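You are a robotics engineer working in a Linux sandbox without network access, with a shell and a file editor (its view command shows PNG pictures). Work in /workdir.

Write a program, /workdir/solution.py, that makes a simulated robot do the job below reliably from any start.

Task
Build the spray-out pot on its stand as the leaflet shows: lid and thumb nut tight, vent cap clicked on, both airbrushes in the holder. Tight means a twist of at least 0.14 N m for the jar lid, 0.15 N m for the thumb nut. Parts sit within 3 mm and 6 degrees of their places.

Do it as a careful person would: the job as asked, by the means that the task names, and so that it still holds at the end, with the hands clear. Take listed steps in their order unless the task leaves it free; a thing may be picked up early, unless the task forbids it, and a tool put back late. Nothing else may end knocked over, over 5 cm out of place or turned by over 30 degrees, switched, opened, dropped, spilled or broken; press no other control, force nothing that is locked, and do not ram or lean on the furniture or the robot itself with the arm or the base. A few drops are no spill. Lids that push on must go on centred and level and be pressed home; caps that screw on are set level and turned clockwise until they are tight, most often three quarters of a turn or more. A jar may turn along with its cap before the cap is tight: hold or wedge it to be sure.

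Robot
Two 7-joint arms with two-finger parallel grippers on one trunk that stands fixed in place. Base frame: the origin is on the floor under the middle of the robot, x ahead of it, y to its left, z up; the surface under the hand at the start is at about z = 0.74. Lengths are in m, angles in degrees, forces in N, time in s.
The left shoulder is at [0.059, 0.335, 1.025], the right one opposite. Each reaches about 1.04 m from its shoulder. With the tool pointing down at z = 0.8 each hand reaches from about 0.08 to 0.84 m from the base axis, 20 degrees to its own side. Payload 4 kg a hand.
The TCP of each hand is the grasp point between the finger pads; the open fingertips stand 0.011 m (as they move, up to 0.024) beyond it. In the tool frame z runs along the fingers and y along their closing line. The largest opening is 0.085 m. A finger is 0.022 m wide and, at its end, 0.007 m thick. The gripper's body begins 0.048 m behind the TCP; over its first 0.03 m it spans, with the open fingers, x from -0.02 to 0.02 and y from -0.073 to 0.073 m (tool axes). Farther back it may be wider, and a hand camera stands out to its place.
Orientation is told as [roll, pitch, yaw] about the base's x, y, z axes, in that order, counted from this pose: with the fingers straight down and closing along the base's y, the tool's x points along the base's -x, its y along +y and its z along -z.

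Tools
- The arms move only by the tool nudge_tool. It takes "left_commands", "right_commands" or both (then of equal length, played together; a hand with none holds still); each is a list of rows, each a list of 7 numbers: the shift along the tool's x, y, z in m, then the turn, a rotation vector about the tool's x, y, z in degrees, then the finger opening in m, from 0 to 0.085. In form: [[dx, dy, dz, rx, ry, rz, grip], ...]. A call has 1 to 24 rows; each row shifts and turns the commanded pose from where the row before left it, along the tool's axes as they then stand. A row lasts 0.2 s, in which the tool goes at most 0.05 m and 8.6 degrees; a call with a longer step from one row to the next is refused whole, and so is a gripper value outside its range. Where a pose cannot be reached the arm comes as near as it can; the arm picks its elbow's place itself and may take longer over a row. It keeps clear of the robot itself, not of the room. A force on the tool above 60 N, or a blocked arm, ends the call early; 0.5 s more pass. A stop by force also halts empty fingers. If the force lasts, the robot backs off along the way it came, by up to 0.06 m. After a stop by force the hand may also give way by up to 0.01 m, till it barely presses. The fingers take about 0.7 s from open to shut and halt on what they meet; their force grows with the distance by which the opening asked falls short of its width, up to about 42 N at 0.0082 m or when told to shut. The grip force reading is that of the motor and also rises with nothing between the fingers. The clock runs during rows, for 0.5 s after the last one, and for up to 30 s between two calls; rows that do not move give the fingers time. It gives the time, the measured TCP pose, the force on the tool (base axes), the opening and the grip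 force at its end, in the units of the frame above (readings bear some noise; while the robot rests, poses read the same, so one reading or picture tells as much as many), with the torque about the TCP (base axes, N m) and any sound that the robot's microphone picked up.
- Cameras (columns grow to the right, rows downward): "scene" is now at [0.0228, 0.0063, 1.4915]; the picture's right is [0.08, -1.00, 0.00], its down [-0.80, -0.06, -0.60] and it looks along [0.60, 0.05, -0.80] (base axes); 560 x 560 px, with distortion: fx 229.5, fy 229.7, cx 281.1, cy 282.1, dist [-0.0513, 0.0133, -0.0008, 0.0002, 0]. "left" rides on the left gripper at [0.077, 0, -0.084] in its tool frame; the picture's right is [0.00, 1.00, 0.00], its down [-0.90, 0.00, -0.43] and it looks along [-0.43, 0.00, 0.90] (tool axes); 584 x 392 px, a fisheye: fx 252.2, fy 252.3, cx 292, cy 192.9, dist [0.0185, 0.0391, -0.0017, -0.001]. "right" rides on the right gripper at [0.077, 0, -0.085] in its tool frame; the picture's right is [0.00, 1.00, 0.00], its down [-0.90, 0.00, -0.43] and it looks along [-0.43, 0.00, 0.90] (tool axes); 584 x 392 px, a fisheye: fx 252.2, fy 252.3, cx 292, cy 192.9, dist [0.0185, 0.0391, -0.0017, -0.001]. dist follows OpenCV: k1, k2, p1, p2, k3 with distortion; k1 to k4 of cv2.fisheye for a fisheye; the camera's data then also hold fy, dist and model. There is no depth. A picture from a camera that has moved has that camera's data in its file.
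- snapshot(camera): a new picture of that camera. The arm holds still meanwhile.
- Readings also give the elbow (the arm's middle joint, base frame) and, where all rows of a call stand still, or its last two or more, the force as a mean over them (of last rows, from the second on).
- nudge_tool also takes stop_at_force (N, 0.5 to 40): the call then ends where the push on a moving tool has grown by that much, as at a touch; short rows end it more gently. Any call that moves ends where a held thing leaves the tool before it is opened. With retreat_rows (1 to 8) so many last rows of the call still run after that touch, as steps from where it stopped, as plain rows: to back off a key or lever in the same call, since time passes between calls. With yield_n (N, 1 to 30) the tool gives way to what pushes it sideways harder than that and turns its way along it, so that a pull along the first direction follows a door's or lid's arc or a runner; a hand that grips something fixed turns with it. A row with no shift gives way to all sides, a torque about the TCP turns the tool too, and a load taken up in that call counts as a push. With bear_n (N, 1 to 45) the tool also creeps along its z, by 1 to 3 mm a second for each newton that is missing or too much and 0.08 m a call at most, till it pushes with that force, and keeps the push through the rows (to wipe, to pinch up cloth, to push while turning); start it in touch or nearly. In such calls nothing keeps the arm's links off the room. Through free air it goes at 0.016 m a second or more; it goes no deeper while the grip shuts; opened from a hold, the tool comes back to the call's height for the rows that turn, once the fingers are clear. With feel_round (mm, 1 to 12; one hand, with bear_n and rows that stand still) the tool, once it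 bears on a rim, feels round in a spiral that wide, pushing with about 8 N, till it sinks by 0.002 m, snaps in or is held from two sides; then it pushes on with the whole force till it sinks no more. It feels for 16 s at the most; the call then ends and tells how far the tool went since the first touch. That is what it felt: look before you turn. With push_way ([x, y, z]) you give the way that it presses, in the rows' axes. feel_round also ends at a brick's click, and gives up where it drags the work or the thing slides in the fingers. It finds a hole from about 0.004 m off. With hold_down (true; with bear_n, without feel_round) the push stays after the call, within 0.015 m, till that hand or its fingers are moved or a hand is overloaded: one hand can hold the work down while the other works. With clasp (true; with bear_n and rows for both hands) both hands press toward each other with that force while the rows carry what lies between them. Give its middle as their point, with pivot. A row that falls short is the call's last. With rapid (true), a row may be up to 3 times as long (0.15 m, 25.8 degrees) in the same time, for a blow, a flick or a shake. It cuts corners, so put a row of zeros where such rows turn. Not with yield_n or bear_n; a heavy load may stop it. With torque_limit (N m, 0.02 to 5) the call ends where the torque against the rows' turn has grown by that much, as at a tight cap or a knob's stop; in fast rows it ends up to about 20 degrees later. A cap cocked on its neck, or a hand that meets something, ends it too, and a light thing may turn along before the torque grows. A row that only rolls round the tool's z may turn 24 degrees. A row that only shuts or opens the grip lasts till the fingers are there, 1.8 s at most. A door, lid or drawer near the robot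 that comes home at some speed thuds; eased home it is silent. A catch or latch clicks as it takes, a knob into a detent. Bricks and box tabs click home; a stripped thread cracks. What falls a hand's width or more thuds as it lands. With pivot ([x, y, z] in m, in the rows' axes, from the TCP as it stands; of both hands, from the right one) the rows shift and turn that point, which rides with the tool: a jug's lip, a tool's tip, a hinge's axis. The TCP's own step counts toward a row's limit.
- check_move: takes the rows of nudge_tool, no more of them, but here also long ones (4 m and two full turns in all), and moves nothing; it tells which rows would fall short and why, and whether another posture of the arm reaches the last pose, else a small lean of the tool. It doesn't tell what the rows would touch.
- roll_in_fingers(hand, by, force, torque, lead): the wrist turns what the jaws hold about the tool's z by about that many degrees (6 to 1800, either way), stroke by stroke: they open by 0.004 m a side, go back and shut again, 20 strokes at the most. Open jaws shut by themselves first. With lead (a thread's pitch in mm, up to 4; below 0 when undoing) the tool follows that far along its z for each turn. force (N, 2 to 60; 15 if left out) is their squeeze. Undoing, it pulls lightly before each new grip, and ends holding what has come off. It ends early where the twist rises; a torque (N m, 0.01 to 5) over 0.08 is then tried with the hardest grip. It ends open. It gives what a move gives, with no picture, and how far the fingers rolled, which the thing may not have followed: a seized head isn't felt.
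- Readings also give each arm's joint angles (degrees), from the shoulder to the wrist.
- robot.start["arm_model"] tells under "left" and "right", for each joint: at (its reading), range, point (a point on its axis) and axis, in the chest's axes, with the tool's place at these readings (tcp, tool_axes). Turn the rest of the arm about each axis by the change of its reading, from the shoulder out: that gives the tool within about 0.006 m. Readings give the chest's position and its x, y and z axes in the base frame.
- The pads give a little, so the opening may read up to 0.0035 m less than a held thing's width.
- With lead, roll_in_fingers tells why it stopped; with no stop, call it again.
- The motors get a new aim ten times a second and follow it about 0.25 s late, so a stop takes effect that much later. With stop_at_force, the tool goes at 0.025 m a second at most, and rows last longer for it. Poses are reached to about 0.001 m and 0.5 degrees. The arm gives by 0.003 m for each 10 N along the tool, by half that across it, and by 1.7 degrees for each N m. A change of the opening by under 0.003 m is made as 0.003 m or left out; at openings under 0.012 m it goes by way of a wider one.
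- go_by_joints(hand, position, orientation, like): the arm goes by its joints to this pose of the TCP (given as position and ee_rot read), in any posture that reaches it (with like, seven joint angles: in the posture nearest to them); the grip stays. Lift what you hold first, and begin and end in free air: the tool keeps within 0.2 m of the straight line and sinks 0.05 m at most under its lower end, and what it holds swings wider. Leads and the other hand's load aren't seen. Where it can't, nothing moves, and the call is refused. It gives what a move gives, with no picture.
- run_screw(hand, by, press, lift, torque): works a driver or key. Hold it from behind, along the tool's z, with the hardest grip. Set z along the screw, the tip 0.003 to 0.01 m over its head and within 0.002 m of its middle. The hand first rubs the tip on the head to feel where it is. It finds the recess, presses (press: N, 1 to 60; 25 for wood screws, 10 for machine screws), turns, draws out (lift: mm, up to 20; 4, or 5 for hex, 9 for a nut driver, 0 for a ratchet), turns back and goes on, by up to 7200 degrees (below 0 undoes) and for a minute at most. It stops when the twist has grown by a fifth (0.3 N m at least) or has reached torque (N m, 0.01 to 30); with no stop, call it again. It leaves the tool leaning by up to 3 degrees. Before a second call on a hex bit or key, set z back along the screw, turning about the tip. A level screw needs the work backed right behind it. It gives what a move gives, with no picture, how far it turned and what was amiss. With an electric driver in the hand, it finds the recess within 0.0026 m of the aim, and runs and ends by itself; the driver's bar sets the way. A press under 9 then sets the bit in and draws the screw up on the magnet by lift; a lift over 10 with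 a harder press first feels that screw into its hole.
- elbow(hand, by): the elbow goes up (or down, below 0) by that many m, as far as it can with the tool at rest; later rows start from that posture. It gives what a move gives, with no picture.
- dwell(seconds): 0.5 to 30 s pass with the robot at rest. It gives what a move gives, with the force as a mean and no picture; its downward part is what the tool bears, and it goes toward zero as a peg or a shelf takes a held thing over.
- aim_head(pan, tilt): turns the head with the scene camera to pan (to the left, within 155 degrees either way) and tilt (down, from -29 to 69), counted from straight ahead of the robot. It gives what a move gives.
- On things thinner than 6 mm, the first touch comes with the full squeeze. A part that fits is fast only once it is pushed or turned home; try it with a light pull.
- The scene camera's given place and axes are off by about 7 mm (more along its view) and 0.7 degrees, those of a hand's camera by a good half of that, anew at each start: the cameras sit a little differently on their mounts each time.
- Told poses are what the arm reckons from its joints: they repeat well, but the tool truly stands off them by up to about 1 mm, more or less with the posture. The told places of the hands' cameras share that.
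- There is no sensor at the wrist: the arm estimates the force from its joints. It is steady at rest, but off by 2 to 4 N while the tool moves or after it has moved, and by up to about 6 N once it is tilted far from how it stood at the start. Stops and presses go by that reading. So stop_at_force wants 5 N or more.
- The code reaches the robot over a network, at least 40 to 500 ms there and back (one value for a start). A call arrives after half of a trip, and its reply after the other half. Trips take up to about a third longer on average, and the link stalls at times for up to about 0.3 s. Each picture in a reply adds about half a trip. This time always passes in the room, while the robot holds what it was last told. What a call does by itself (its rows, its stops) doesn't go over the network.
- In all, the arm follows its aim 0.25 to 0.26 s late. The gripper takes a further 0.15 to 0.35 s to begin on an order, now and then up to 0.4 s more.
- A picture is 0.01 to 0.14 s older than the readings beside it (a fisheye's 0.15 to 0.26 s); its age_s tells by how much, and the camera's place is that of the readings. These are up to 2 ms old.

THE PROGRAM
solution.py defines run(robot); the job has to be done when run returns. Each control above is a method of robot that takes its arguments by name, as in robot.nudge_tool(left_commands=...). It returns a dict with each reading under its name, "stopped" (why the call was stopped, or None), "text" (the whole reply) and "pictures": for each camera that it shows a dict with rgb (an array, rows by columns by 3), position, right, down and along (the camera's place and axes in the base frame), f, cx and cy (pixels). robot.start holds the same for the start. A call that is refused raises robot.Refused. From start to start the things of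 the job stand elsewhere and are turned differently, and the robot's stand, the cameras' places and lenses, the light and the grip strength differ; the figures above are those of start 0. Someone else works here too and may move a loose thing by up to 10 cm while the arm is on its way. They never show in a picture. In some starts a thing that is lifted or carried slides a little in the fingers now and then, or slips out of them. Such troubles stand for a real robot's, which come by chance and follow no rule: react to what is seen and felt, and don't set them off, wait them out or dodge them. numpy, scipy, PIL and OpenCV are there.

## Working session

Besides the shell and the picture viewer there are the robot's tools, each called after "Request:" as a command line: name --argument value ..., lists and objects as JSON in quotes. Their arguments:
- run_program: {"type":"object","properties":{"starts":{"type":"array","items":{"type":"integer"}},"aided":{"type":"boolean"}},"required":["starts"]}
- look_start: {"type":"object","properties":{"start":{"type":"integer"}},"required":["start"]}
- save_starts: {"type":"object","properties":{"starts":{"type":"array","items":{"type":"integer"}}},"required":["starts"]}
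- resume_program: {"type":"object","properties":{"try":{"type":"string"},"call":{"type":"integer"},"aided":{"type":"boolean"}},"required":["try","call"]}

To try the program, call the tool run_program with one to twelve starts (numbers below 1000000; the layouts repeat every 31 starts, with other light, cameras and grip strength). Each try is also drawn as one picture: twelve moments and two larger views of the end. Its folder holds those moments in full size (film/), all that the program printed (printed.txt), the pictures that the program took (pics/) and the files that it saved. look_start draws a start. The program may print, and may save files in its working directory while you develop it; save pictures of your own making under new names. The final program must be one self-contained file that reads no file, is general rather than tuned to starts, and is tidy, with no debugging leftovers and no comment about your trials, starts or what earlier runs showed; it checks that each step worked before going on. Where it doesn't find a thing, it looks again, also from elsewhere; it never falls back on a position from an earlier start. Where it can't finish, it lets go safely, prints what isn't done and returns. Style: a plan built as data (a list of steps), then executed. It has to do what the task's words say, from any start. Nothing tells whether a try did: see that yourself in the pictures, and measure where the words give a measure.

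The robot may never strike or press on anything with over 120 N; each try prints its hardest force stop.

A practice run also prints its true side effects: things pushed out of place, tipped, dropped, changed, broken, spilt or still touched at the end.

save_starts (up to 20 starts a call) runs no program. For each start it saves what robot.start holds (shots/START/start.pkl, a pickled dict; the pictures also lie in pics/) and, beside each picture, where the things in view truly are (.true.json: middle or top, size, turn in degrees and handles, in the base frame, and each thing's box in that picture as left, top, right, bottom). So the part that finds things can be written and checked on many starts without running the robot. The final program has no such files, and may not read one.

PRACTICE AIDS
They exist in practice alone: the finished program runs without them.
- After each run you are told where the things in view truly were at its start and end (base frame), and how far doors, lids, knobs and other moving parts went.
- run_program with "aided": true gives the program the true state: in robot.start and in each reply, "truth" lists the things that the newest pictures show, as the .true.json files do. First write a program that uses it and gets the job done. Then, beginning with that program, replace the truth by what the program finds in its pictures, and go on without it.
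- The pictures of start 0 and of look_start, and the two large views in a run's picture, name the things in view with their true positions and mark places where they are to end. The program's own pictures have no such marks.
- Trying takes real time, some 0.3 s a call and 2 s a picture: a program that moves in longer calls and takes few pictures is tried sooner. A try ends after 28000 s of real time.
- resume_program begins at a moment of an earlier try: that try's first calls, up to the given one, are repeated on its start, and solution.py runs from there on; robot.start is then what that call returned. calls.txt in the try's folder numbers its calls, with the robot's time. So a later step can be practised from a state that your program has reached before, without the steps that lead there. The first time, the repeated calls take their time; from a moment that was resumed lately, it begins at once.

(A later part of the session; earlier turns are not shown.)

View /workdir/runs/011_start7/film.png

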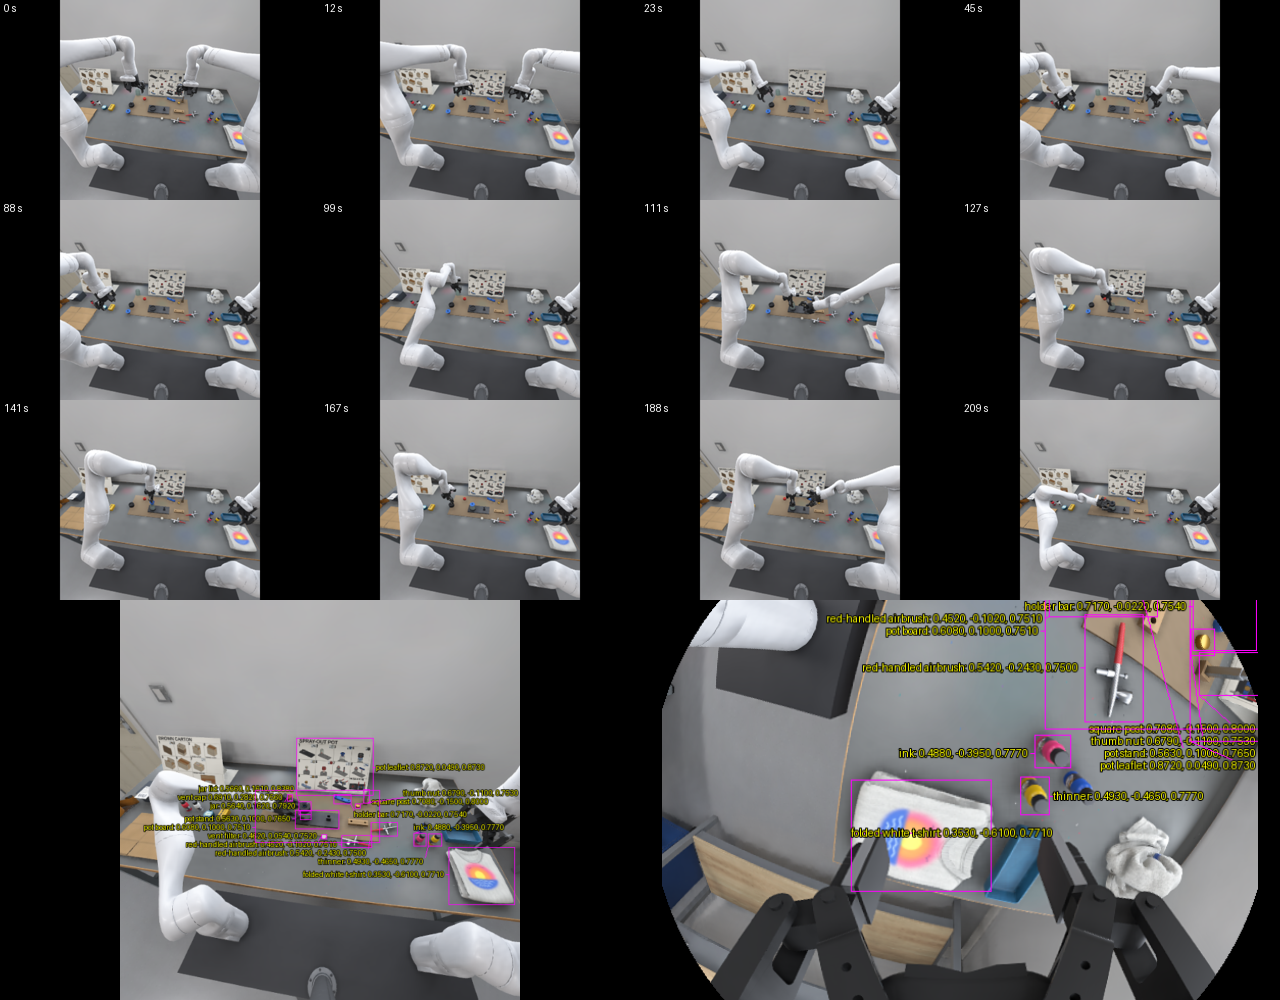

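```bash
cd /workdir && ls && wc -l src/*.py && cat src/a_geom.py src/b_parts.py
```

```text
dev
pics
runs
shots
solution.py
src
start0
summ.py
  203 src/a_geom.py
  170 src/b_parts.py
  247 src/c_vision.py
  204 src/d_find.py
  181 src/e_arm.py
  231 src/f_work.py
  159 src/g_job.py
 1395 total
import functools
import itertools
import math
from dataclasses import dataclass, field

import cv2
import numpy as np
from scipy.linalg import block_diag
from scipy.spatial.transform import Rotation

MM = 0.001
X, Y, Z = np.eye(3)
HANDS = ("left", "right")


# ---------------------------------------------------------------- poses

def unit(v):
    v = np.asarray(v, float)
    return v / (np.linalg.norm(v, axis=-1, keepdims=True) + 1e-12)


def norm(v):
    return float(np.linalg.norm(v))


def turn(axis, degrees):
    return cv2.Rodrigues(unit(axis) * math.radians(degrees))[0]


def rotvec(rot):
    """Rotation vector of a matrix, in degrees."""
    return Rotation.from_matrix(rot).as_rotvec(degrees=True)


def angle(a, b):
    return math.degrees(math.atan2(norm(np.cross(a, b)), float(np.dot(a, b))))


def swing(a, b):
    """The least rotation that takes direction a to direction b."""
    axis = np.cross(a, b)
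    return turn(axis if norm(axis) > 1e-9 else X, angle(a, b))


def heading(v):
    return math.degrees(math.atan2(v[1], v[0]))


def wrap(degrees, period=360.0):
    return (degrees + period / 2) % period - period / 2


def frame(position=(0, 0, 0), rot=None):
    pose = np.eye(4)
    pose[:3, 3] = position
    if rot is not None:
        pose[:3, :3] = rot
    return pose


def inverse(pose):
    return frame(-pose[:3, :3].T @ pose[:3, 3], pose[:3, :3].T)


def apply(pose, points):
    return np.asarray(points, float) @ pose[:3, :3].T + pose[:3, 3]


def shifted(pose, by):
    return frame(pose[:3, 3] + by, pose[:3, :3])


def turned(pose, rot, about):
    return frame(about + rot @ (pose[:3, 3] - about), rot @ pose[:3, :3])


def twisted(pose, twist, about):
    return shifted(turned(pose, cv2.Rodrigues(np.array(twist[3:6]))[0], about), twist[:3])


def gap(a, b):
    """Distance (m) and angle (degrees) between two poses."""
    return norm(a[:3, 3] - b[:3, 3]), norm(rotvec(a[:3, :3].T @ b[:3, :3]))


# ---------------------------------------------------------------- shapes (given in mm)

def along_line(a, b):
    count = int(np.clip(norm(b - a) / (1.7 * MM), 2, 36))
    points = a + np.outer((np.arange(count) + 0.5) / count, b - a)
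    return points, np.tile(unit(b - a), (count, 1))


def joined(pairs):
    return tuple(np.concatenate(column) for column in zip(*pairs))


class Box:
    """A block; with hole set, only the rim of a square opening."""

    def __init__(self, centre, size, colour=None, rot=np.eye(3), hole=False):
        centre, half = np.array(centre) * MM, np.array(size) * MM / 2
        signs = np.array(list(itertools.product((-1, 1), repeat=3)))
        self.colour, self.hole = colour, hole
        self.corners = centre + (signs * half) @ rot.T
        self.normals = np.vstack([rot.T, -rot.T])
        self.offsets = self.normals @ centre + np.tile(half, 2)
        sides = [(i, j) for i, j in itertools.combinations(range(8), 2)
                 if (signs[i] != signs[j]).sum() == 1 and not (hole and signs[i, 2] < 0)]
        self.creases = joined(along_line(self.corners[i], self.corners[j]) for i, j in sides)

    def edges(self, eye):
        return self.creases

    def skin(self):
        return np.vstack([self.corners, self.creases[0][1::4]])


class Rod:
    """A cylinder or cone from a to b (heights on the z axis, or points); with hole set, a rim."""

    def __init__(self, a, b, radius, end_radius=None, colour=None, rims=(0, 1), hole=False):
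        self.ends = [(Z * e if np.isscalar(e) else np.array(e, float)) * MM for e in (a, b)]
        self.radii = np.array([radius, end_radius or radius]) * MM
        self.colour, self.hole = colour, hole
        length = norm(self.ends[1] - self.ends[0])
        self.axis = Z if hole else (self.ends[1] - self.ends[0]) / length
        self.slope = 0.0 if hole else (self.radii[1] - self.radii[0]) / length
        spokes = self.spokes(24)
        self.corners = np.vstack([e + r * spokes for e, r in zip(self.ends, self.radii)])
        mantle = unit(spokes - self.slope * self.axis)
        self.normals = np.vstack([mantle, -self.axis, self.axis])
        self.offsets = np.r_[np.sum(mantle * (self.ends[0] + 0.99 * self.radii[0] * spokes), 1),
                             -self.axis @ self.ends[0], self.axis @ self.ends[1]]
        circles = [(np.zeros((0, 3)), np.zeros((0, 3)))]
        for k in (0,) if hole else rims:
            spokes = self.spokes(int(np.clip(3.7 * self.radii[k] / MM, 10, 80)))
            circles.append((self.ends[k] + self.radii[k] * spokes, np.cross(self.axis, spokes)))
        self.creases = joined(circles)

    def spokes(self, count):
        phases = np.arange(count) * 2 * math.pi / count
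        return np.stack([np.cos(phases), np.sin(phases), 0 * phases], 1) @ swing(Z, self.axis).T

    def skin(self):
        feet, heads = np.split(self.corners, 2)
        rings = np.linspace(feet, heads, 2 + int(norm(self.ends[1] - self.ends[0]) / (12 * MM)))
        return rings[:, ::1 if self.radii.max() > 12 * MM else 3].reshape(-1, 3)

    def edges(self, eye):
        """The rims, and the two lines on which the mantle turns away from the eye."""
        if self.hole:
            return self.creases
        height = (eye - self.ends[0]) @ self.axis
        aside = eye - self.ends[0] - height * self.axis
        cosine = (self.radii[0] + self.slope * height) / (norm(aside) + 1e-9)
        if abs(cosine) > 0.97:
            return self.creases
        across = math.sqrt(1 - cosine ** 2) * np.cross(self.axis, unit(aside))
        spokes = [cosine * unit(aside) + sign * across for sign in (-1, 1)]
        return joined([self.creases] + [along_line(self.ends[0] + self.radii[0] * s,
                                                   self.ends[1] + self.radii[1] * s) for s in spokes])


def rim(centre, radius):
    return Rod(centre, centre, radius, hole=True)


class Shape:
    """A rigid thing made of convex pieces."""

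    def __init__(self, *pieces):
        self.pieces = pieces
        self.solids = [p for p in pieces if not p.hole]
        self.corners = np.vstack([p.corners for p in self.solids])
        self.centre = (self.corners.min(0) + self.corners.max(0)) / 2
        self.radius = np.linalg.norm(self.corners - self.centre, axis=1).max()
        self.normals = np.vstack([p.normals for p in self.solids])
        self.offsets = np.concatenate([p.offsets for p in self.solids])
        self.firsts = np.cumsum([0] + [len(p.offsets) for p in self.solids[:-1]])
        painted = [p for p in self.solids if p.colour]
        self.colour = painted[0].colour if painted else None
        self.painted = Shape(*painted) if 0 < len(painted) < len(self.solids) else self

    def skin(self):
        """Points on the edges of all pieces, a few mm apart, for tests of clearance."""
        points = [p.skin() for p in self.solids]
        return np.vstack(points)

    def distance(self, points):
        """How far points lie outside (never more than the true distance)."""
        return np.maximum.reduceat(points @ self.normals.T - self.offsets, self.firsts, axis=1).min(1)

    def hides(self, points, eye, shrink=0.15 * MM):
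        """Whether the shape stands between each point and the eye."""
        outside = points @ self.normals.T - self.offsets + shrink
        rate = (eye - points) @ self.normals.T
        cut = -outside / np.where(np.abs(rate) < 1e-12, 1e-12, rate)
        enter = np.maximum.reduceat(np.where(rate < 0, cut, 0.0), self.firsts, axis=1)
        leave = np.minimum.reduceat(np.where(rate < 0, 1.0, cut), self.firsts, axis=1)
        return (np.maximum(enter, 0.0) < np.minimum(leave, 1.0)).any(1)


# ---------------------------------------------------------------- the kit
# A part's origin is the middle of its foot and z is up as it is fitted. An airbrush's origin is
# where its stem meets its body, with x along the handle. The board's origin is on its top, under
# the stand; x runs towards the leaflet.

TABLE_HEIGHT = 0.74
BOARD_THICKNESS = 6 * MM
BOARD_LOW, BOARD_HIGH = np.array([-95, -310]) * MM, np.array([185, 310]) * MM
AREA_LOW, AREA_HIGH = np.array([-270, -470]) * MM, np.array([290, 470]) * MM
PLATE = np.array([89, 219, 12]) * MM
POST_STORE = np.array([145, -250, 0]) * MM
BRUSH_RESTS = [frame(np.array([-2.5, y, 33.8]) * MM, turn(Y, -6.5)) for y in (-175, -245)]
LEAFLET_LEAN = turn(Y, -62)
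PORT, PORT_AXIS = np.array([-28.4, 0, 31.6]), turn(Y, -32) @ Z
CUP, CUP_AXIS = np.array([-27.8, 0, 0]), turn(Y, -9) @ Z

BLOCKS = Shape(Box((0, -210, 7.8), (30, 100, 15.6)), rim((0, -175, 15.6), 5.2), rim((0, -245, 15.6), 5.2),
               Box((145, -250, 7.8), (27.2, 27.2, 15.6)))
BOARD = Shape(Box((45, 0, -3), (279.4, 619.4, 6), "wood"), *BLOCKS.pieces)
STAND = Shape(Box((0, 0, 5.8), (89, 219, 11.6), "slate"), Rod((0, 62, 12), (0, 62, 27), 32.1),
              rim((0, 62, 27), 28.2), Box((0, -58, 24.8), (23.3, 23.3, 25.6)),
              Box((0, -58, 37.6), (14.4, 14.4, 0), hole=True))
LEAFLET = Shape(Box(LEAFLET_LEAN @ (149, 0, -1), (298, 420, 2), "paper", LEAFLET_LEAN),
                Box((105, 0, 12), (170, 420, 24)), Box((115, 0, 35), (140, 420, 70)), Box((125, 0, 70), (80, 420, 140)))
CLUTTER = Shape(Box((100, 720, 40), (900, 500, 100)), Box((100, -725, 40), (900, 500, 100)),
                Box((400, 720, 140), (400, 560, 300)))
JAR = Shape(Rod(0, 54, 27.3, colour="glass", rims=(0,)), Rod(54, 68.6, 25, colour="glass", rims=(1,)),
            rim(68.6, 21.9), rim(5.8, 24.5))
GUARD = Shape(Rod(0, 22, 15, colour="blue"), Rod(22, 26.2, 20, colour="blue"),
              Rod(26.2, 28.2, 24.4, colour="blue"), Rod(28.2, 38.2, 7.8, colour="blue"), rim(38.2, 4.8))
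LID_PORT = Shape(Rod(PORT - 10 * PORT_AXIS, PORT, 6, rims=(1,)), Rod(PORT - PORT_AXIS, PORT, 2.6, rims=(1,)))
LID = Shape(Rod(0, 27, 28.6, colour="black"), Rod(27, 31.8, 13.6), rim(31.8, 11.7), *LID_PORT.pieces)
FILTER = Shape(Rod(0.4, 15.4, 10.9, colour="white"))
CAP = Shape(Rod(0, 19.6, 17.5, colour="red"))
POST = Shape(Box((0, 0, 42.4), (13.7, 13.7, 84.8)), Box((0, 0, 90.5), (9.7, 9.7, 11.4)), Rod(96.2, 107.4, 2.8))
BAR = Shape(Box((0, 0, 6), (22, 66, 12), "blue"), Box((0, 0, 12), (10.4, 10.4, 0), hole=True),
            *[Rod((0, y, 0), (0, y, 15.8), 11.3, colour="blue") for y in (-40, 40)],
            *[rim((0, y, 15.8), 4.8) for y in (-40, 40)])
NUT = Shape(Rod(0, 14.6, 12.3, colour="brass"))
BRUSH = Shape(Rod(-65.8 * X, -35.8 * X, 1.9, 5.7, rims=(0,)), Rod(-35.8 * X, 16 * X, 5.7, rims=()),
              Rod(16 * X, 75 * X, 6.1, 4.1, "red", rims=(0,)), Rod(75 * X, 78 * X, 4.1, 2.7, "red", rims=(1,)),
              Rod(-33, -16, 3.8, rims=(0,)), Rod(-16, -11, 5.8, rims=(0,)), Rod(-11, -4, 5.8, 4, rims=()),
              Rod(4, 15, 1.5, rims=()), Rod(15, 18.2, 4.2),
              Rod(CUP + 4 * CUP_AXIS, CUP + 15 * CUP_AXIS, 3.1, 9.7, rims=()),
              Rod(CUP + 15 * CUP_AXIS, CUP + 28.5 * CUP_AXIS, 9.7, 11.8, rims=(1,)))


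@dataclass(eq=False)
class Thing:
    """Something in the room, and where it is believed to be."""
    name: str
    shape: Shape
    pose: np.ndarray = None

    @property
    def centre(self):
        return apply(self.pose, self.shape.centre)

    @property
    def corners(self):
        return apply(self.pose, self.shape.corners)

    @property
    def skin(self):
        return apply(self.pose, self.shape.skin)

    def at(self, pose):
        return Thing(self.name, self.shape, pose)

    def distance(self, points):
        return self.shape.distance(apply(inverse(self.pose), points))


@dataclass
class Grip:
    """A way to pinch a part across the z axis of a frame in it. The fingers reach down to floor (mm)
    in that frame; the hand may stand at each of the azimuths and lean by each of the pitches."""
    width: float
    floor: float
    azimuths: tuple = tuple(range(0, 360, 15))
    pitches: tuple = (0, 12, -12, 24, -24, 36, 50, 65, 80, 95)
    cost: float = 0.0
    base: np.ndarray = field(default_factory=frame)


@dataclass(eq=False)
class Part(Thing):
    """A part of the kit. It looks the same after a turn by period degrees about its z (0: round), and
    counts as seen from this agreement on. It lies in one of its rests, or stands in one of its stores."""
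    seen_from: float = 0.5
    period: int = 0
    grips: tuple = ()
    rests: tuple = ()
    stores: tuple = ()
    support: Thing = None


JAR_SIDE_GRIP = Grip(55, 22, pitches=(76,))


def tipped(axis, *degrees):
    return tuple(turn(axis, d) for d in degrees)


def make_parts():
    square = (0, 90, 180, 270)
    brush_grips = [Grip(12, -9, (0, 180), (0, 10, -10, 20, -20), base=frame(4 * MM * X))]
    brush_grips += [Grip(12, -9, (0, 180), (0, 10, -10, 20, -20), 1.5, frame(19 * MM * X, turn(X, roll))) for roll in (-12, 12)]
    brush_grips += [Grip(11, floor, (0, 180), (0, 12, -12, 24), 1 + (x - 22) / 12 + (floor + 5) / 2,
                         frame(x * MM * X, turn(X, side * roll)))
                    for x in (22, 32, 42) for side in (-1, 1) for roll in range(70, 101, 5) for floor in (-5, -3.5)]
    parts = [
        Part("post", POST, None, 0.33, 90, [Grip(13.9, 52, square)], tipped(Y, 90), [frame(POST_STORE)]),
        Part("lid", LID, None, 0.3, 360, [Grip(57.2, 8, (0, 20, 40, 140, 160, 180, 200, 220, 320, 340))], tipped(Y, 0)),
        Part("holder bar", BAR, None, 0.5, 180, [Grip(22, 2, (90, 270))], tipped(Y, 0, 180, 90)),
        Part("splash guard", GUARD, None, 0.48, 0, [Grip(16, 29.7), Grip(30, 5, cost=4)], tipped(Y, 0, 71, 149, 180)),
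        Part("vent cap", CAP, None, 0.5, 0, [Grip(35, 9.5)], tipped(Y, 0, 90)),
        Part("first airbrush", BRUSH, None, 0.42, 360, brush_grips, tipped(X, 80, -80), BRUSH_RESTS),
        Part("second airbrush", BRUSH, None, 0.42, 360, brush_grips, tipped(X, 80, -80), BRUSH_RESTS),
        Part("thumb nut", NUT, None, 0.45, 0, [Grip(24.6, 3)], tipped(Y, 0, 90)),
        Part("filter", FILTER, None, 0.45, 0, [Grip(22, 7.5)], tipped(Y, 0, 90)),
        Part("jar", JAR, None, 0.25, 0, [Grip(55, 33)], tipped(Y, 0, 90)),
    ]
    return {part.name: part for part in parts}


# ---------------------------------------------------------------- the hand, in its tool frame

DOWN = np.diag([-1.0, 1.0, -1.0])
FULL_OPENING = 0.085
CAMERA = frame((0.077, 0, -0.085), turn(Y, -25.5) @ turn(Z, 90))


def fingertip(opening):
    """How far the fingertips stand beyond the TCP."""
    return (math.sqrt(57.15 ** 2 - (opening / MM / 2 - 6) ** 2) - 33) * MM


def span(x, y, z):
    """A block from its extents along each axis."""
    return Box(np.mean([x, y, z], axis=1), np.ptp([x, y, z], axis=1))


@functools.lru_cache(maxsize=None)
def jaws_shape(opening_mm):
    half, tip = opening_mm / 2, fingertip(opening_mm * MM) / MM
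    pieces = []
    for side in (-1, 1):
        knuckle, hinge = np.array([0, side * (half + 16), tip - 46]), np.array([0, side * 34, -72])
        pieces += [span((-11, 11), (side * half, side * (half + 7)), (tip - 38, tip)),
                   span((-8, 8), (side * (half + 7), side * (half + 13)), (tip - 38, tip - 8)),
                   span((-14, 14), (side * (half + 1), side * (half + 32)), (tip - 55, tip - 38)),
                   Box((knuckle + hinge) / 2, (39, 28, norm(knuckle - hinge)), rot=swing(Z, knuckle - hinge)),
                   span((-19.5, 19.5), (0, side * (62 + 0.27 * half)), (-98, -55))]
    return Shape(*pieces, span((-16, 16), (-28, 28), (-98, -48)))


@functools.lru_cache(maxsize=None)
def hand_shape(opening_mm):
    return Shape(*jaws_shape(opening_mm).pieces, Rod(-150, -96, 39), Rod(-350, -150, 47),
                 span((-56, -30), (-18, 18), (-122, -83)), span((30, 80), (-47, 47), (-165, -133)),
                 Box((83, 0, -97.5), (26, 26, 25), rot=turn(Y, -25.5)), span((30, 75), (-6, 6), (-128, -100)))


def pad_marks(opening):
    """The pale flanks of the two pads, which the hand's camera always sees."""
    tip = fingertip(opening) / MM
    return Shape(*[Box((10.95, side * (opening / MM / 2 + 4.0), tip - 20.9), (0.1, 4.9, 34.2)) for side in (-1, 1)])
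```

```bash
cd /workdir && cat src/c_vision.py src/d_find.py
```

```text
# ---------------------------------------------------------------- pictures

WOOD_COLOUR = np.array([165.0, 140.0, 108.0])
COARSE = [(9, True)] * 3 + [(5, True)] * 2
FINE = [(4, False)] * 2 + [(3, False)] * 2 + [(2, False)] * 2


def ramp(value, zero, one):
    return np.clip((value - zero) / (one - zero), 0, 1)


def likeness(image, colour):
    """How much each pixel of a balanced picture looks like a colour of the kit, from 0 to 1."""
    r, g, b = np.moveaxis(image + 4, -1, 0)
    light = (r + g + b) / 3
    grey = ramp(np.abs(r - b) / light, 0.34, 0.16)
    tests = {
        "red": lambda: ramp((r - g) / r, 0.2, 0.45) * ramp((g - b) / r, 0.25, 0.13),
        "blue": lambda: ramp((b - r) / b, 0.12, 0.42) * ramp((b - g) / b, 0.05, 0.2) * ramp(b, 25, 50),
        "brass": lambda: ramp((g - b) / g, 0.28, 0.5) * ramp((r - g) / r, 0.5, 0.38),
        "white": lambda: ramp(b, 135, 185) * ramp(g, 160, 195),
        "paper": lambda: ramp(g, 140, 175) * ramp(np.abs(r - b) / light, 0.34, 0.25),
        "black": lambda: ramp(light, 118, 88) * grey,
        "slate": lambda: grey,
        "wood": lambda: ramp((r - b) / light, 0.14, 0.32) * ramp((r - g) / r, 0.4, 0.28),
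        "glass": lambda: ramp((g - 0.56 * r - 0.44 * b) / light, 0.01, 0.09) * ramp((r - b) / light, 0.55, 0.4)
        * ramp((b - r) / light, 0.35, 0.2),
    }
    return tests[colour]().astype(np.float32)


def sample(image, pixels, mode=cv2.INTER_LINEAR):
    pixels = np.asarray(pixels, np.float32)
    if pixels.ndim == 2:
        return sample(image, pixels[:, None], mode)[:, 0]
    return cv2.remap(image, pixels[..., 0], pixels[..., 1], mode)


def in_sight(points, eye, things):
    """Which points none of the things hides from the eye. The jar is clear."""
    seen, rays = np.ones(len(points), bool), unit(points - eye)
    for thing in things:
        towards = thing.centre - eye
        near = seen & (towards @ towards - (rays @ towards) ** 2 < thing.shape.radius ** 2)
        if thing.shape is not JAR and near.any():
            back = inverse(thing.pose)
            shrink = -0.8 * MM if thing.name == "hand" else 0.6 * MM
            seen[near] = ~thing.shape.hides(apply(back, points[near]), apply(back, eye), shrink)
    return seen


class View:
    """A picture from a hand's camera. The arm holds the correction of the camera's mount; slip is
    this picture's own small correction of the told pose."""

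    def __init__(self, picture, arm, opening, others=()):
        axes = np.stack([picture["right"], picture["down"], picture["along"]], 1)
        self.told = frame(picture["position"], Rotation.from_matrix(axes).as_matrix())
        self.arm, self.opening, self.others, self.slip = arm, opening, list(others), np.zeros(6)
        self.focal = np.array([picture["f"], picture.get("fy", picture["f"])])
        self.middle = np.array([picture["cx"], picture["cy"]]) - 0.5
        self.lens = np.r_[np.asarray(picture["dist"])[::-1], 1.0]
        self.image = cv2.GaussianBlur(np.asarray(picture["rgb"], np.float32), (0, 0), 0.7)
        self.gain, self.maps = np.ones(3), {}
        rows, columns = np.indices(self.image.shape[:2])
        self.inside = (np.hypot(columns - self.middle[0], rows - self.middle[1]) < 1.12 * self.focal[0]).astype(np.uint8)
        self.inside[:4] = self.inside[-4:] = 0

    @property
    def pose(self):
        return twisted(self.told, self.slip, self.told[:3, 3]) @ self.arm.mount

    @property
    def tool(self):
        return twisted(self.told, self.slip, self.told[:3, 3]) @ inverse(CAMERA)

    @property
    def hand(self):
        return Thing("hand", jaws_shape(round(self.opening / MM)), self.tool)

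    def project(self, points):
        local = apply(inverse(self.pose), points)
        aside = np.linalg.norm(local[..., :2], axis=-1, keepdims=True) + 1e-12
        off_axis = np.minimum(np.arctan2(aside, local[..., 2:]), 1.6)
        return self.middle + self.focal * local[..., :2] / aside * off_axis * np.polyval(self.lens, off_axis ** 2)

    def read(self, image, points, things=()):
        """The image's values at many points, and which of them no hand or thing covers."""
        free = self.inside.copy()
        for thing in [self.hand] + self.others + list(things):
            for piece in thing.shape.solids:
                outline = cv2.convexHull(self.project(apply(thing.pose, piece.skin())).astype(np.int32))
                cv2.fillConvexPoly(free, outline, 0)
        pixels = self.project(points)
        return sample(image, pixels), sample(cv2.erode(free, np.ones((5, 5))), pixels, cv2.INTER_NEAREST) > 0

    def balance(self, wood, things):
        """Scale the channels so that these points of the board show its usual colour."""
        values, seen = self.read(self.image, wood, things)
        if seen.sum() > 20:
            self.arm.gain = self.gain * WOOD_COLOUR / np.maximum(np.median(values[seen], axis=0), 1)
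        self.image = (self.image * self.arm.gain / self.gain).astype(np.float32)
        self.gain, self.maps = self.arm.gain, {}

    def colour(self, name):
        if name not in self.maps:
            self.maps[name] = likeness(self.image, name)
        return self.maps[name]

    def sees(self, points, things):
        """Which points are in the picture, with neither a hand nor one of the things before them."""
        framed = sample(self.inside, self.project(points), cv2.INTER_NEAREST) > 0
        return framed & in_sight(points, self.pose[:3, 3], [self.hand] + self.others + list(things))


class Trace:
    """The edges of a thing that one view should show."""

    def __init__(self, thing, view, others):
        self.thing, self.view, shape = thing, view, thing.shape
        eye = apply(inverse(thing.pose), view.pose[:3, 3])
        edges = [piece.edges(eye) for piece in shape.pieces]
        points, tangents = joined(edges)
        colours = np.repeat([piece.colour or "" for piece in shape.pieces], [len(e[0]) for e in edges])
        keep = np.ones(len(points), bool) if others is None else view.sees(apply(thing.pose, points), others)
        if shape is not JAR:
            keep[keep] = ~shape.hides(points[keep], eye)
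        self.points, self.tangents, self.colours = points[keep], tangents[keep], colours[keep]
        rays = self.points - eye
        aside = unit(np.cross(rays, self.tangents)) * 0.9 * MM
        left, right = (shape.painted.hides(eye + 3 * (rays + sign * aside), eye, 0.0) for sign in (1, -1))
        self.tangents = np.where(left[:, None], -self.tangents, self.tangents)
        self.outline = (left != right) & (self.colours != "")

    def place(self):
        """Points in the room, their pixels, and the directions along and across (outward on an outline)."""
        points = apply(self.thing.pose, self.points)
        pixels = self.view.project(points)
        along = unit(self.view.project(apply(self.thing.pose, self.points + 0.1 * MM * self.tangents)) - pixels)
        return points, pixels, along, along[:, ::-1] * (-1, 1)

    def match(self, reach, by_colour):
        """Look across each edge for the picture's edge: points, normals, offsets (pixels), weights."""
        points, pixels, along, across = self.place()
        by_colour = by_colour and self.outline.sum() > 8
        image = self.view.colour(self.thing.shape.colour) if by_colour else self.view.image
        steps = np.arange(-reach - 1, reach + 1.01, 0.5)
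        lines = pixels[:, None] + steps[:, None] * across[:, None]
        strips = [sample(image, lines + k * along[:, None], cv2.INTER_CUBIC) for k in (-1.2, 0, 1.2)]
        profile = sum(strips) / 3
        drop = profile[:, :-2] - profile[:, 2:]
        slope = 60 * np.maximum(drop, 0) * self.outline[:, None] if by_colour else np.linalg.norm(drop, axis=2)
        before, peak, after = slope[:, :-2], slope[:, 1:-1], slope[:, 2:]
        steps = steps[2:-2]
        merit = np.where((peak >= before) & (peak > after), peak ** 0.7 * np.exp(-(steps / reach) ** 2), 0)
        best = (np.arange(len(points)), merit.argmax(1))
        bend = np.minimum(before[best] - 2 * peak[best] + after[best], -1e-6)
        offsets = steps[best[1]] + np.clip(0.25 * (before[best] - after[best]) / bend, -0.5, 0.5)
        askew = 0 if by_colour else np.sum((strips[0] - strips[2])[:, 2:-2][best] ** 2, axis=1)
        return points, across, offsets, (merit[best] > 0) * peak[best] ** 2 / (peak[best] ** 2 + 1.5 * askew + 20)

    def merit(self):
        """Per point, how well it lies on an edge; per outline point, how well the colour ends there."""
        _, _, offsets, weights = self.match(2, False)
        points, pixels, _, across = self.place()
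        slack = 0.5 + 0.3 * MM * self.view.focal[0] / norm(points[0] - self.view.pose[:3, 3])
        contrast = np.zeros(0)
        if self.outline.any():
            inner, outer = (sample(self.view.colour(self.thing.shape.colour), (pixels + k * across)[self.outline])
                            for k in (-2, 2.5))
            contrast = inner - outer
        return weights * np.exp(-(offsets / slack) ** 2), contrast


def traces(thing, views, others):
    found = [Trace(thing, view, others) for view in views]
    return [trace for trace in found if len(trace.points) > 8]


def agreement(thing, views, others):
    """How well the views bear out the thing's pose, from 0 to 1."""
    merits = [trace.merit() for trace in traces(thing, views, others)]
    if not merits:
        return 0.0
    on_edge, contrast = joined(merits)
    if len(contrast) < 8 or thing.shape is JAR:
        return float(on_edge.mean())
    return math.sqrt(on_edge.mean() * max(contrast.mean(), 0))


def evidence(thing, views, others):
    """How much more of the thing's edges the views show than chance would."""
    return sum(float(np.sum(trace.merit()[0] - 0.4)) for trace in traces(thing, views, others))


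def leeway(shift, degrees, axes=np.eye(3)):
    """Prior on a pose: spreads (mm and degrees) along and about the given axes, as an information matrix."""
    spread = np.r_[np.broadcast_to(shift, 3) * MM, np.radians(np.broadcast_to(degrees, 3))]
    both = np.kron(np.eye(2), axes)
    return both @ np.diag(1 / np.maximum(spread, 1e-6) ** 2) @ both.T


def fit(priors, views, others=(), passes=COARSE + FINE, slip=False, mounts=False, pads=False):
    """Move things (a dict of thing: leeway) until their edges lie on those in the views. With slip, each
    view's own pose is corrected too; with mounts, the cameras are calibrated; pads adds the fingers' marks."""
    things = list(priors)
    arms = list(dict.fromkeys(view.arm for view in views)) if mounts else []
    loose = list(views) if slip else []
    slot = {item: np.arange(6) + 6 * k for k, item in enumerate(things + loose + arms)}
    prior = block_diag(*priors.values(), *[leeway(0.3, 0.05)] * len(loose), *[leeway(6, 0.6)] * len(arms))
    moved = np.zeros(len(prior))
    for view in loose:
        moved[slot[view]] = view.slip
    for count, (reach, by_colour) in enumerate(passes):
        if count % 3 == 0:
            seen = [trace for thing in things
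                    for trace in traces(thing, views, [t for t in list(others) + things if t is not thing])]
            if pads:
                seen += [Trace(Thing("pads", pad_marks(v.opening), v.tool), v, None) for v in views]
        normal, pull = prior.copy(), -prior @ moved
        for trace in seen:
            view, thing = trace.view, trace.thing
            if thing.name == "pads":
                thing.pose = view.tool
            points, across, offsets, weights = trace.match(reach, by_colour)
            pixels = view.project(points + 1e-6 * np.vstack([np.zeros(3), np.eye(3)])[:, None])
            rate = np.sum((pixels[1:] - pixels[0]) * across, axis=2).T / 1e-6
            eye = view.pose
            levers = np.cross(points - eye[:3, 3], rate)
            blocks = {view.arm: -np.hstack([rate @ eye[:3, :3], levers @ eye[:3, :3]])} if mounts else {}
            if thing in slot:
                blocks[thing] = np.hstack([rate, np.cross(points - thing.centre, rate)])
                blocks.update({view: -np.hstack([rate, levers])} if slip else {})
            columns, jacobian = np.concatenate([slot[item] for item in blocks]), np.hstack(list(blocks.values()))
            weights = weights / (1 + (offsets / (0.25 * reach)) ** 2) / (0.4 * reach) ** 2
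            normal[np.ix_(columns, columns)] += jacobian.T @ (jacobian * weights[:, None])
            pull[columns] += jacobian.T @ (weights * offsets)
        step = np.linalg.solve(normal, pull)
        moved += step
        for thing in things:
            thing.pose = twisted(thing.pose, step[slot[thing]], thing.centre)
        for view in loose:
            view.slip = moved[slot[view]]
        for arm in arms:
            arm.mount = arm.mount @ twisted(np.eye(4), step[slot[arm]], np.zeros(3))


# ---------------------------------------------------------------- finding things

CELL = 4 * MM


def grid(low, high, pitch):
    xs, ys = (np.arange(a, b + pitch / 2, pitch) for a, b in zip(low, high))
    return np.stack(np.broadcast_arrays(xs[:, None], ys, 0.0), -1)


def within(points, low, high):
    return np.all((points[..., :2] > low) & (points[..., :2] < high), axis=-1)


def votes(readings):
    """Mean of what several views read at the same points; it fades where few of them see a point."""
    return sum(values * seen for values, seen in readings) / (sum(seen for _, seen in readings) + 0.4)


def spots(vote, radius, count):
    """The cells in which a patch of about this radius stands out most, each with its long direction."""
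    size = radius / CELL
    response = cv2.GaussianBlur(vote, (0, 0), 0.5 * size) - 0.8 * cv2.GaussianBlur(vote, (0, 0), 1.2 * size)
    cells = np.moveaxis(np.indices(vote.shape), 0, -1)
    least = max(0.2 * response.max(), 0.015)
    for _ in range(count):
        peak = np.unravel_index(response.argmax(), vote.shape)
        if response[peak] < least:
            return
        near = np.linalg.norm(cells - peak, axis=2) < 1.1 * size
        spread = np.cov(cells[near].T, aweights=vote[near] ** 2 + 1e-9)
        response[near] = 0
        yield peak, heading(np.linalg.eigh(spread)[1][:, 1])


class Bench:
    """What is known of the work place."""

    def __init__(self):
        self.board, self.stand = Thing("board", BOARD), Thing("stand", STAND)
        self.leaflet, self.clutter = Thing("leaflet", LEAFLET), Thing("clutter", CLUTTER)
        self.parts = make_parts()

    def things(self, *without):
        everything = [self.board, self.stand, self.leaflet, self.clutter, *self.parts.values()]
        return [thing for thing in everything if thing.pose is not None and thing not in without]

    def ground(self, points):
        """Height of the table, the board or the stand's plate under each point."""
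        on_board = within(apply(inverse(self.board.pose), points), BOARD_LOW, BOARD_HIGH)
        on_plate = within(apply(inverse(self.stand.pose), points), -PLATE[:2] / 2, PLATE[:2] / 2)
        return self.board.pose[2, 3] - BOARD_THICKNESS * ~on_board + PLATE[2] * on_plate

    def height(self, things):
        """How far the lowest point of these things is over the ground."""
        points = np.vstack([thing.skin for thing in things])
        return float(np.min(points[:, 2] - self.ground(points)))

    def obstacles(self, *without):
        return self.things(self.board, *without) + [Thing("blocks", BLOCKS, self.board.pose)]

    def balance(self, view):
        if self.board.pose is not None:
            wood = grid(BOARD_LOW + 0.015, BOARD_HIGH - 0.015, 0.015).reshape(-1, 3)
            view.balance(apply(self.board.pose, wood), self.things(self.board, self.clutter))

    def find_board(self, views):
        """Look for a warm rectangle with the grey stand on it. Tells whether there is one."""
        points = grid((0.1, -0.8), (1.1, 0.8), CELL) + Z * (TABLE_HEIGHT + BOARD_THICKNESS)
        readings = []
        for view in views:
            warmth, seen = view.read(np.log((view.image[..., 0] + 4) / (view.image[..., 2] + 4)), points)
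            readings.append((ramp(warmth - np.percentile(warmth[seen], 35), 0.08, 0.3) - 0.5, seen))
        vote, best = votes(readings), 0.2
        for yaw in range(-40, 41, 2):
            local = grid((-0.44, -0.44), (0.44, 0.44), CELL) @ turn(Z, yaw)
            plate, board = within(local, -PLATE[:2] / 2, PLATE[:2] / 2), within(local, BOARD_LOW, BOARD_HIGH)
            border = within(local, BOARD_LOW - 0.04, BOARD_HIGH + 0.04) & ~board
            kernel = sum(k * area / area.sum() for k, area in ((0.5, board & ~plate), (-0.25, plate), (-0.25, border)))
            score = cv2.filter2D(vote, -1, kernel, borderType=cv2.BORDER_CONSTANT)
            if score.max() > best:
                best, self.board.pose = score.max(), frame(points.reshape(-1, 3)[score.argmax()], turn(Z, yaw))
        self.stand.pose = self.clutter.pose = self.board.pose
        return self.board.pose is not None

    def calibrate(self, views):
        """Fit board, stand and the cameras' mounts together. Tells whether the views agree with the result."""
        for view in views:
            self.balance(view)
        priors = {thing: leeway((20, 20, 3), (0.01, 0.01, 3)) for thing in (self.board, self.stand)}
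        fit(priors, views, passes=[(18, True)] * 3 + COARSE + FINE, slip=True, mounts=True)
        fit(priors, views, passes=FINE[2:], slip=True, mounts=True, pads=True)
        self.clutter.pose = self.board.pose
        return agreement(self.stand, views, [self.board]) > 0.5

    def find_leaflet(self, views):
        """The leaflet leans behind the board, anywhere along it."""
        sheet = grid((0.01, -0.2), (0.12, 0.2), 0.01).reshape(-1, 3) @ LEAFLET_LEAN.T
        poses = [self.board.pose @ frame((0.215, y, -BOARD_THICKNESS)) for y in np.arange(-0.2, 0.2, 0.005)]
        points = np.array([apply(pose, sheet) for pose in poses])
        vote = votes([view.read(view.colour("paper"), points) for view in views])
        self.leaflet.pose = poses[vote.mean(1).argmax()]
        fit({self.leaflet: leeway((15, 15, 1), (0.01, 0.01, 4))}, views, passes=[(14, True)] * 3 + COARSE)

    def lowered(self, shape, rot, place):
        """The pose in which a shape, held in this attitude with its middle over a place, touches the ground."""
        pose = frame(place - rot @ shape.centre, rot)
        points = apply(pose, shape.skin)
        return shifted(pose, Z * np.max(self.ground(points) - points[:, 2]))

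    def settled(self, shape, rot, place):
        """The same, after it has tipped as far as it would."""
        for step in (8, 8, 8, 4, 4, 2, 2, 1, 0.5):
            tips = [rot] + [turn(turn(Z, way) @ X, step) @ rot for way in range(0, 360, 45)]
            rot = min(tips, key=lambda r: apply(self.lowered(shape, r, place), shape.centre)[2])
        return self.lowered(shape, rot, place)

    def guesses(self, part, rest, place, direction):
        """Poses of a part whose coloured patch shows at this place, long in this direction."""
        painted = part.shape.painted
        extent = np.ptp(painted.corners @ rest.T, axis=0)
        if max(extent[:2]) > 2 * min(extent[:2]):
            yaws = direction - 90 * extent[:2].argmax() + np.array([0, 180])
        else:
            yaws = [0] if abs(rest[2, 2]) > 0.99 else range(0, 360, 45)
        for yaw in yaws:
            rot = turn(Z, yaw) @ rest
            middle = place + rot @ (part.shape.centre - painted.centre)
            level, leaning = self.lowered(part.shape, rot, middle), self.settled(part.shape, rot, middle)
            yield from [leaning] if gap(level, leaning)[1] < 12 else [leaning, level]

    def best_views(self, thing, views, others, count=5):
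        points = apply(thing.pose, thing.shape.skin[::5])
        worth = [view.sees(points, others).mean() ** 2 / norm(view.pose[:3, 3] - thing.centre) for view in views]
        return [views[k] for k in np.argsort(worth)[::-1][:count] if worth[k] > 0.8]

    def trial(self, part, pose, views):
        """Fit a part from a first guess: the weight of the evidence, the fitted copy and the views that show it."""
        copy, others = part.at(pose), self.things(part)
        views = self.best_views(copy, views, others)
        if len(views) >= 2:
            fit({copy: leeway((8, 8, 1.5), (4, 4, 15))}, views, others)
            overlaps = any(other.distance(copy.centre[None])[0] < 0 for other in others)
            score = agreement(copy, views, others)
            if not overlaps:
                return score, copy, views
        return 0.0, copy, views

    def polish(self, part, views):
        """Turn the lid until its port matches, and level a part that stands flat."""
        others, tilt = self.things(part), 4
        level = self.lowered(part.shape, swing(part.pose[:3, 2], Z) @ part.pose[:3, :3], part.centre)
        if gap(level, part.pose)[1] < 4.5 and abs(part.at(level).centre[2] - part.centre[2]) < 2.2 * MM:
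            part.pose, tilt = level, 0.01
        if part.shape is LID:
            spun = [part.pose @ frame(rot=turn(Z, yaw)) for yaw in range(0, 360, 3)]
            part.pose = max(spun, key=lambda pose: evidence(Thing("port", LID_PORT, pose), views, [part.at(pose)]))
        fit({part: leeway((2, 2, tilt / 4), (tilt, tilt, 4))}, views, others, FINE)

    def find(self, part, views):
        """Search the views for a loose part. Tells whether it was found."""
        trials = [self.trial(part, self.board.pose @ store, views) for store in part.stores]
        if part.shape.colour:
            painted = part.shape.painted
            points = apply(self.board.pose, grid(AREA_LOW, AREA_HIGH, CELL))
            points[..., 2] = self.ground(points) + 0.55 * np.ptp(painted.corners, axis=0).min()
            covers = self.things(part, self.board, self.clutter, *[self.stand] * (part.shape is not LID))
            vote = votes([view.read(view.colour(part.shape.colour), points, covers) for view in views])
            self.vote = vote
            for cell, direction in spots(vote, painted.radius, 4):
                for rest in part.rests:
                    trials += [self.trial(part, pose, views) for pose in self.guesses(part, rest, points[cell], direction)]
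        self.trials = trials
        score, copy, views = max(trials, key=lambda trial: trial[0], default=(0, None, []))
        part.pose = copy.pose if score > part.seen_from else None
        if part.pose is not None:
            self.polish(part, views)
        return part.pose is not None

    def carry_along(self, thing, before, without):
        """A thing has moved from the pose before: what is fitted on it has moved with it."""
        for part in self.parts.values():
            if part.support is thing and part not in without:
                earlier, part.pose = part.pose, thing.pose @ inverse(before) @ part.pose
                self.carry_along(part, earlier, without)

    def register(self, views):
        """Correct the poses of new views, and that of the stand, by the board's and the stand's edges."""
        fixed = {self.board: leeway(0.05, 0.01), self.stand: leeway((0.5, 0.5, 0.05), (0.01, 0.01, 0.3))}
        before = self.stand.pose
        fit(fixed, views, self.things(*fixed), [(6, False)] + FINE, slip=True)
        self.carry_along(self.stand, before, ())

    def follow(self, priors, views, passes=COARSE + FINE):
        """Correct the poses of things that should be about where they are believed to be."""
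        before = {thing: thing.pose for thing in priors}
        fit(priors, views, self.things(*priors), passes)
        for thing, pose in before.items():
            self.carry_along(thing, pose, priors)

    def shows(self, part, views):
        return agreement(part, views, self.things(part)) > part.seen_from
```

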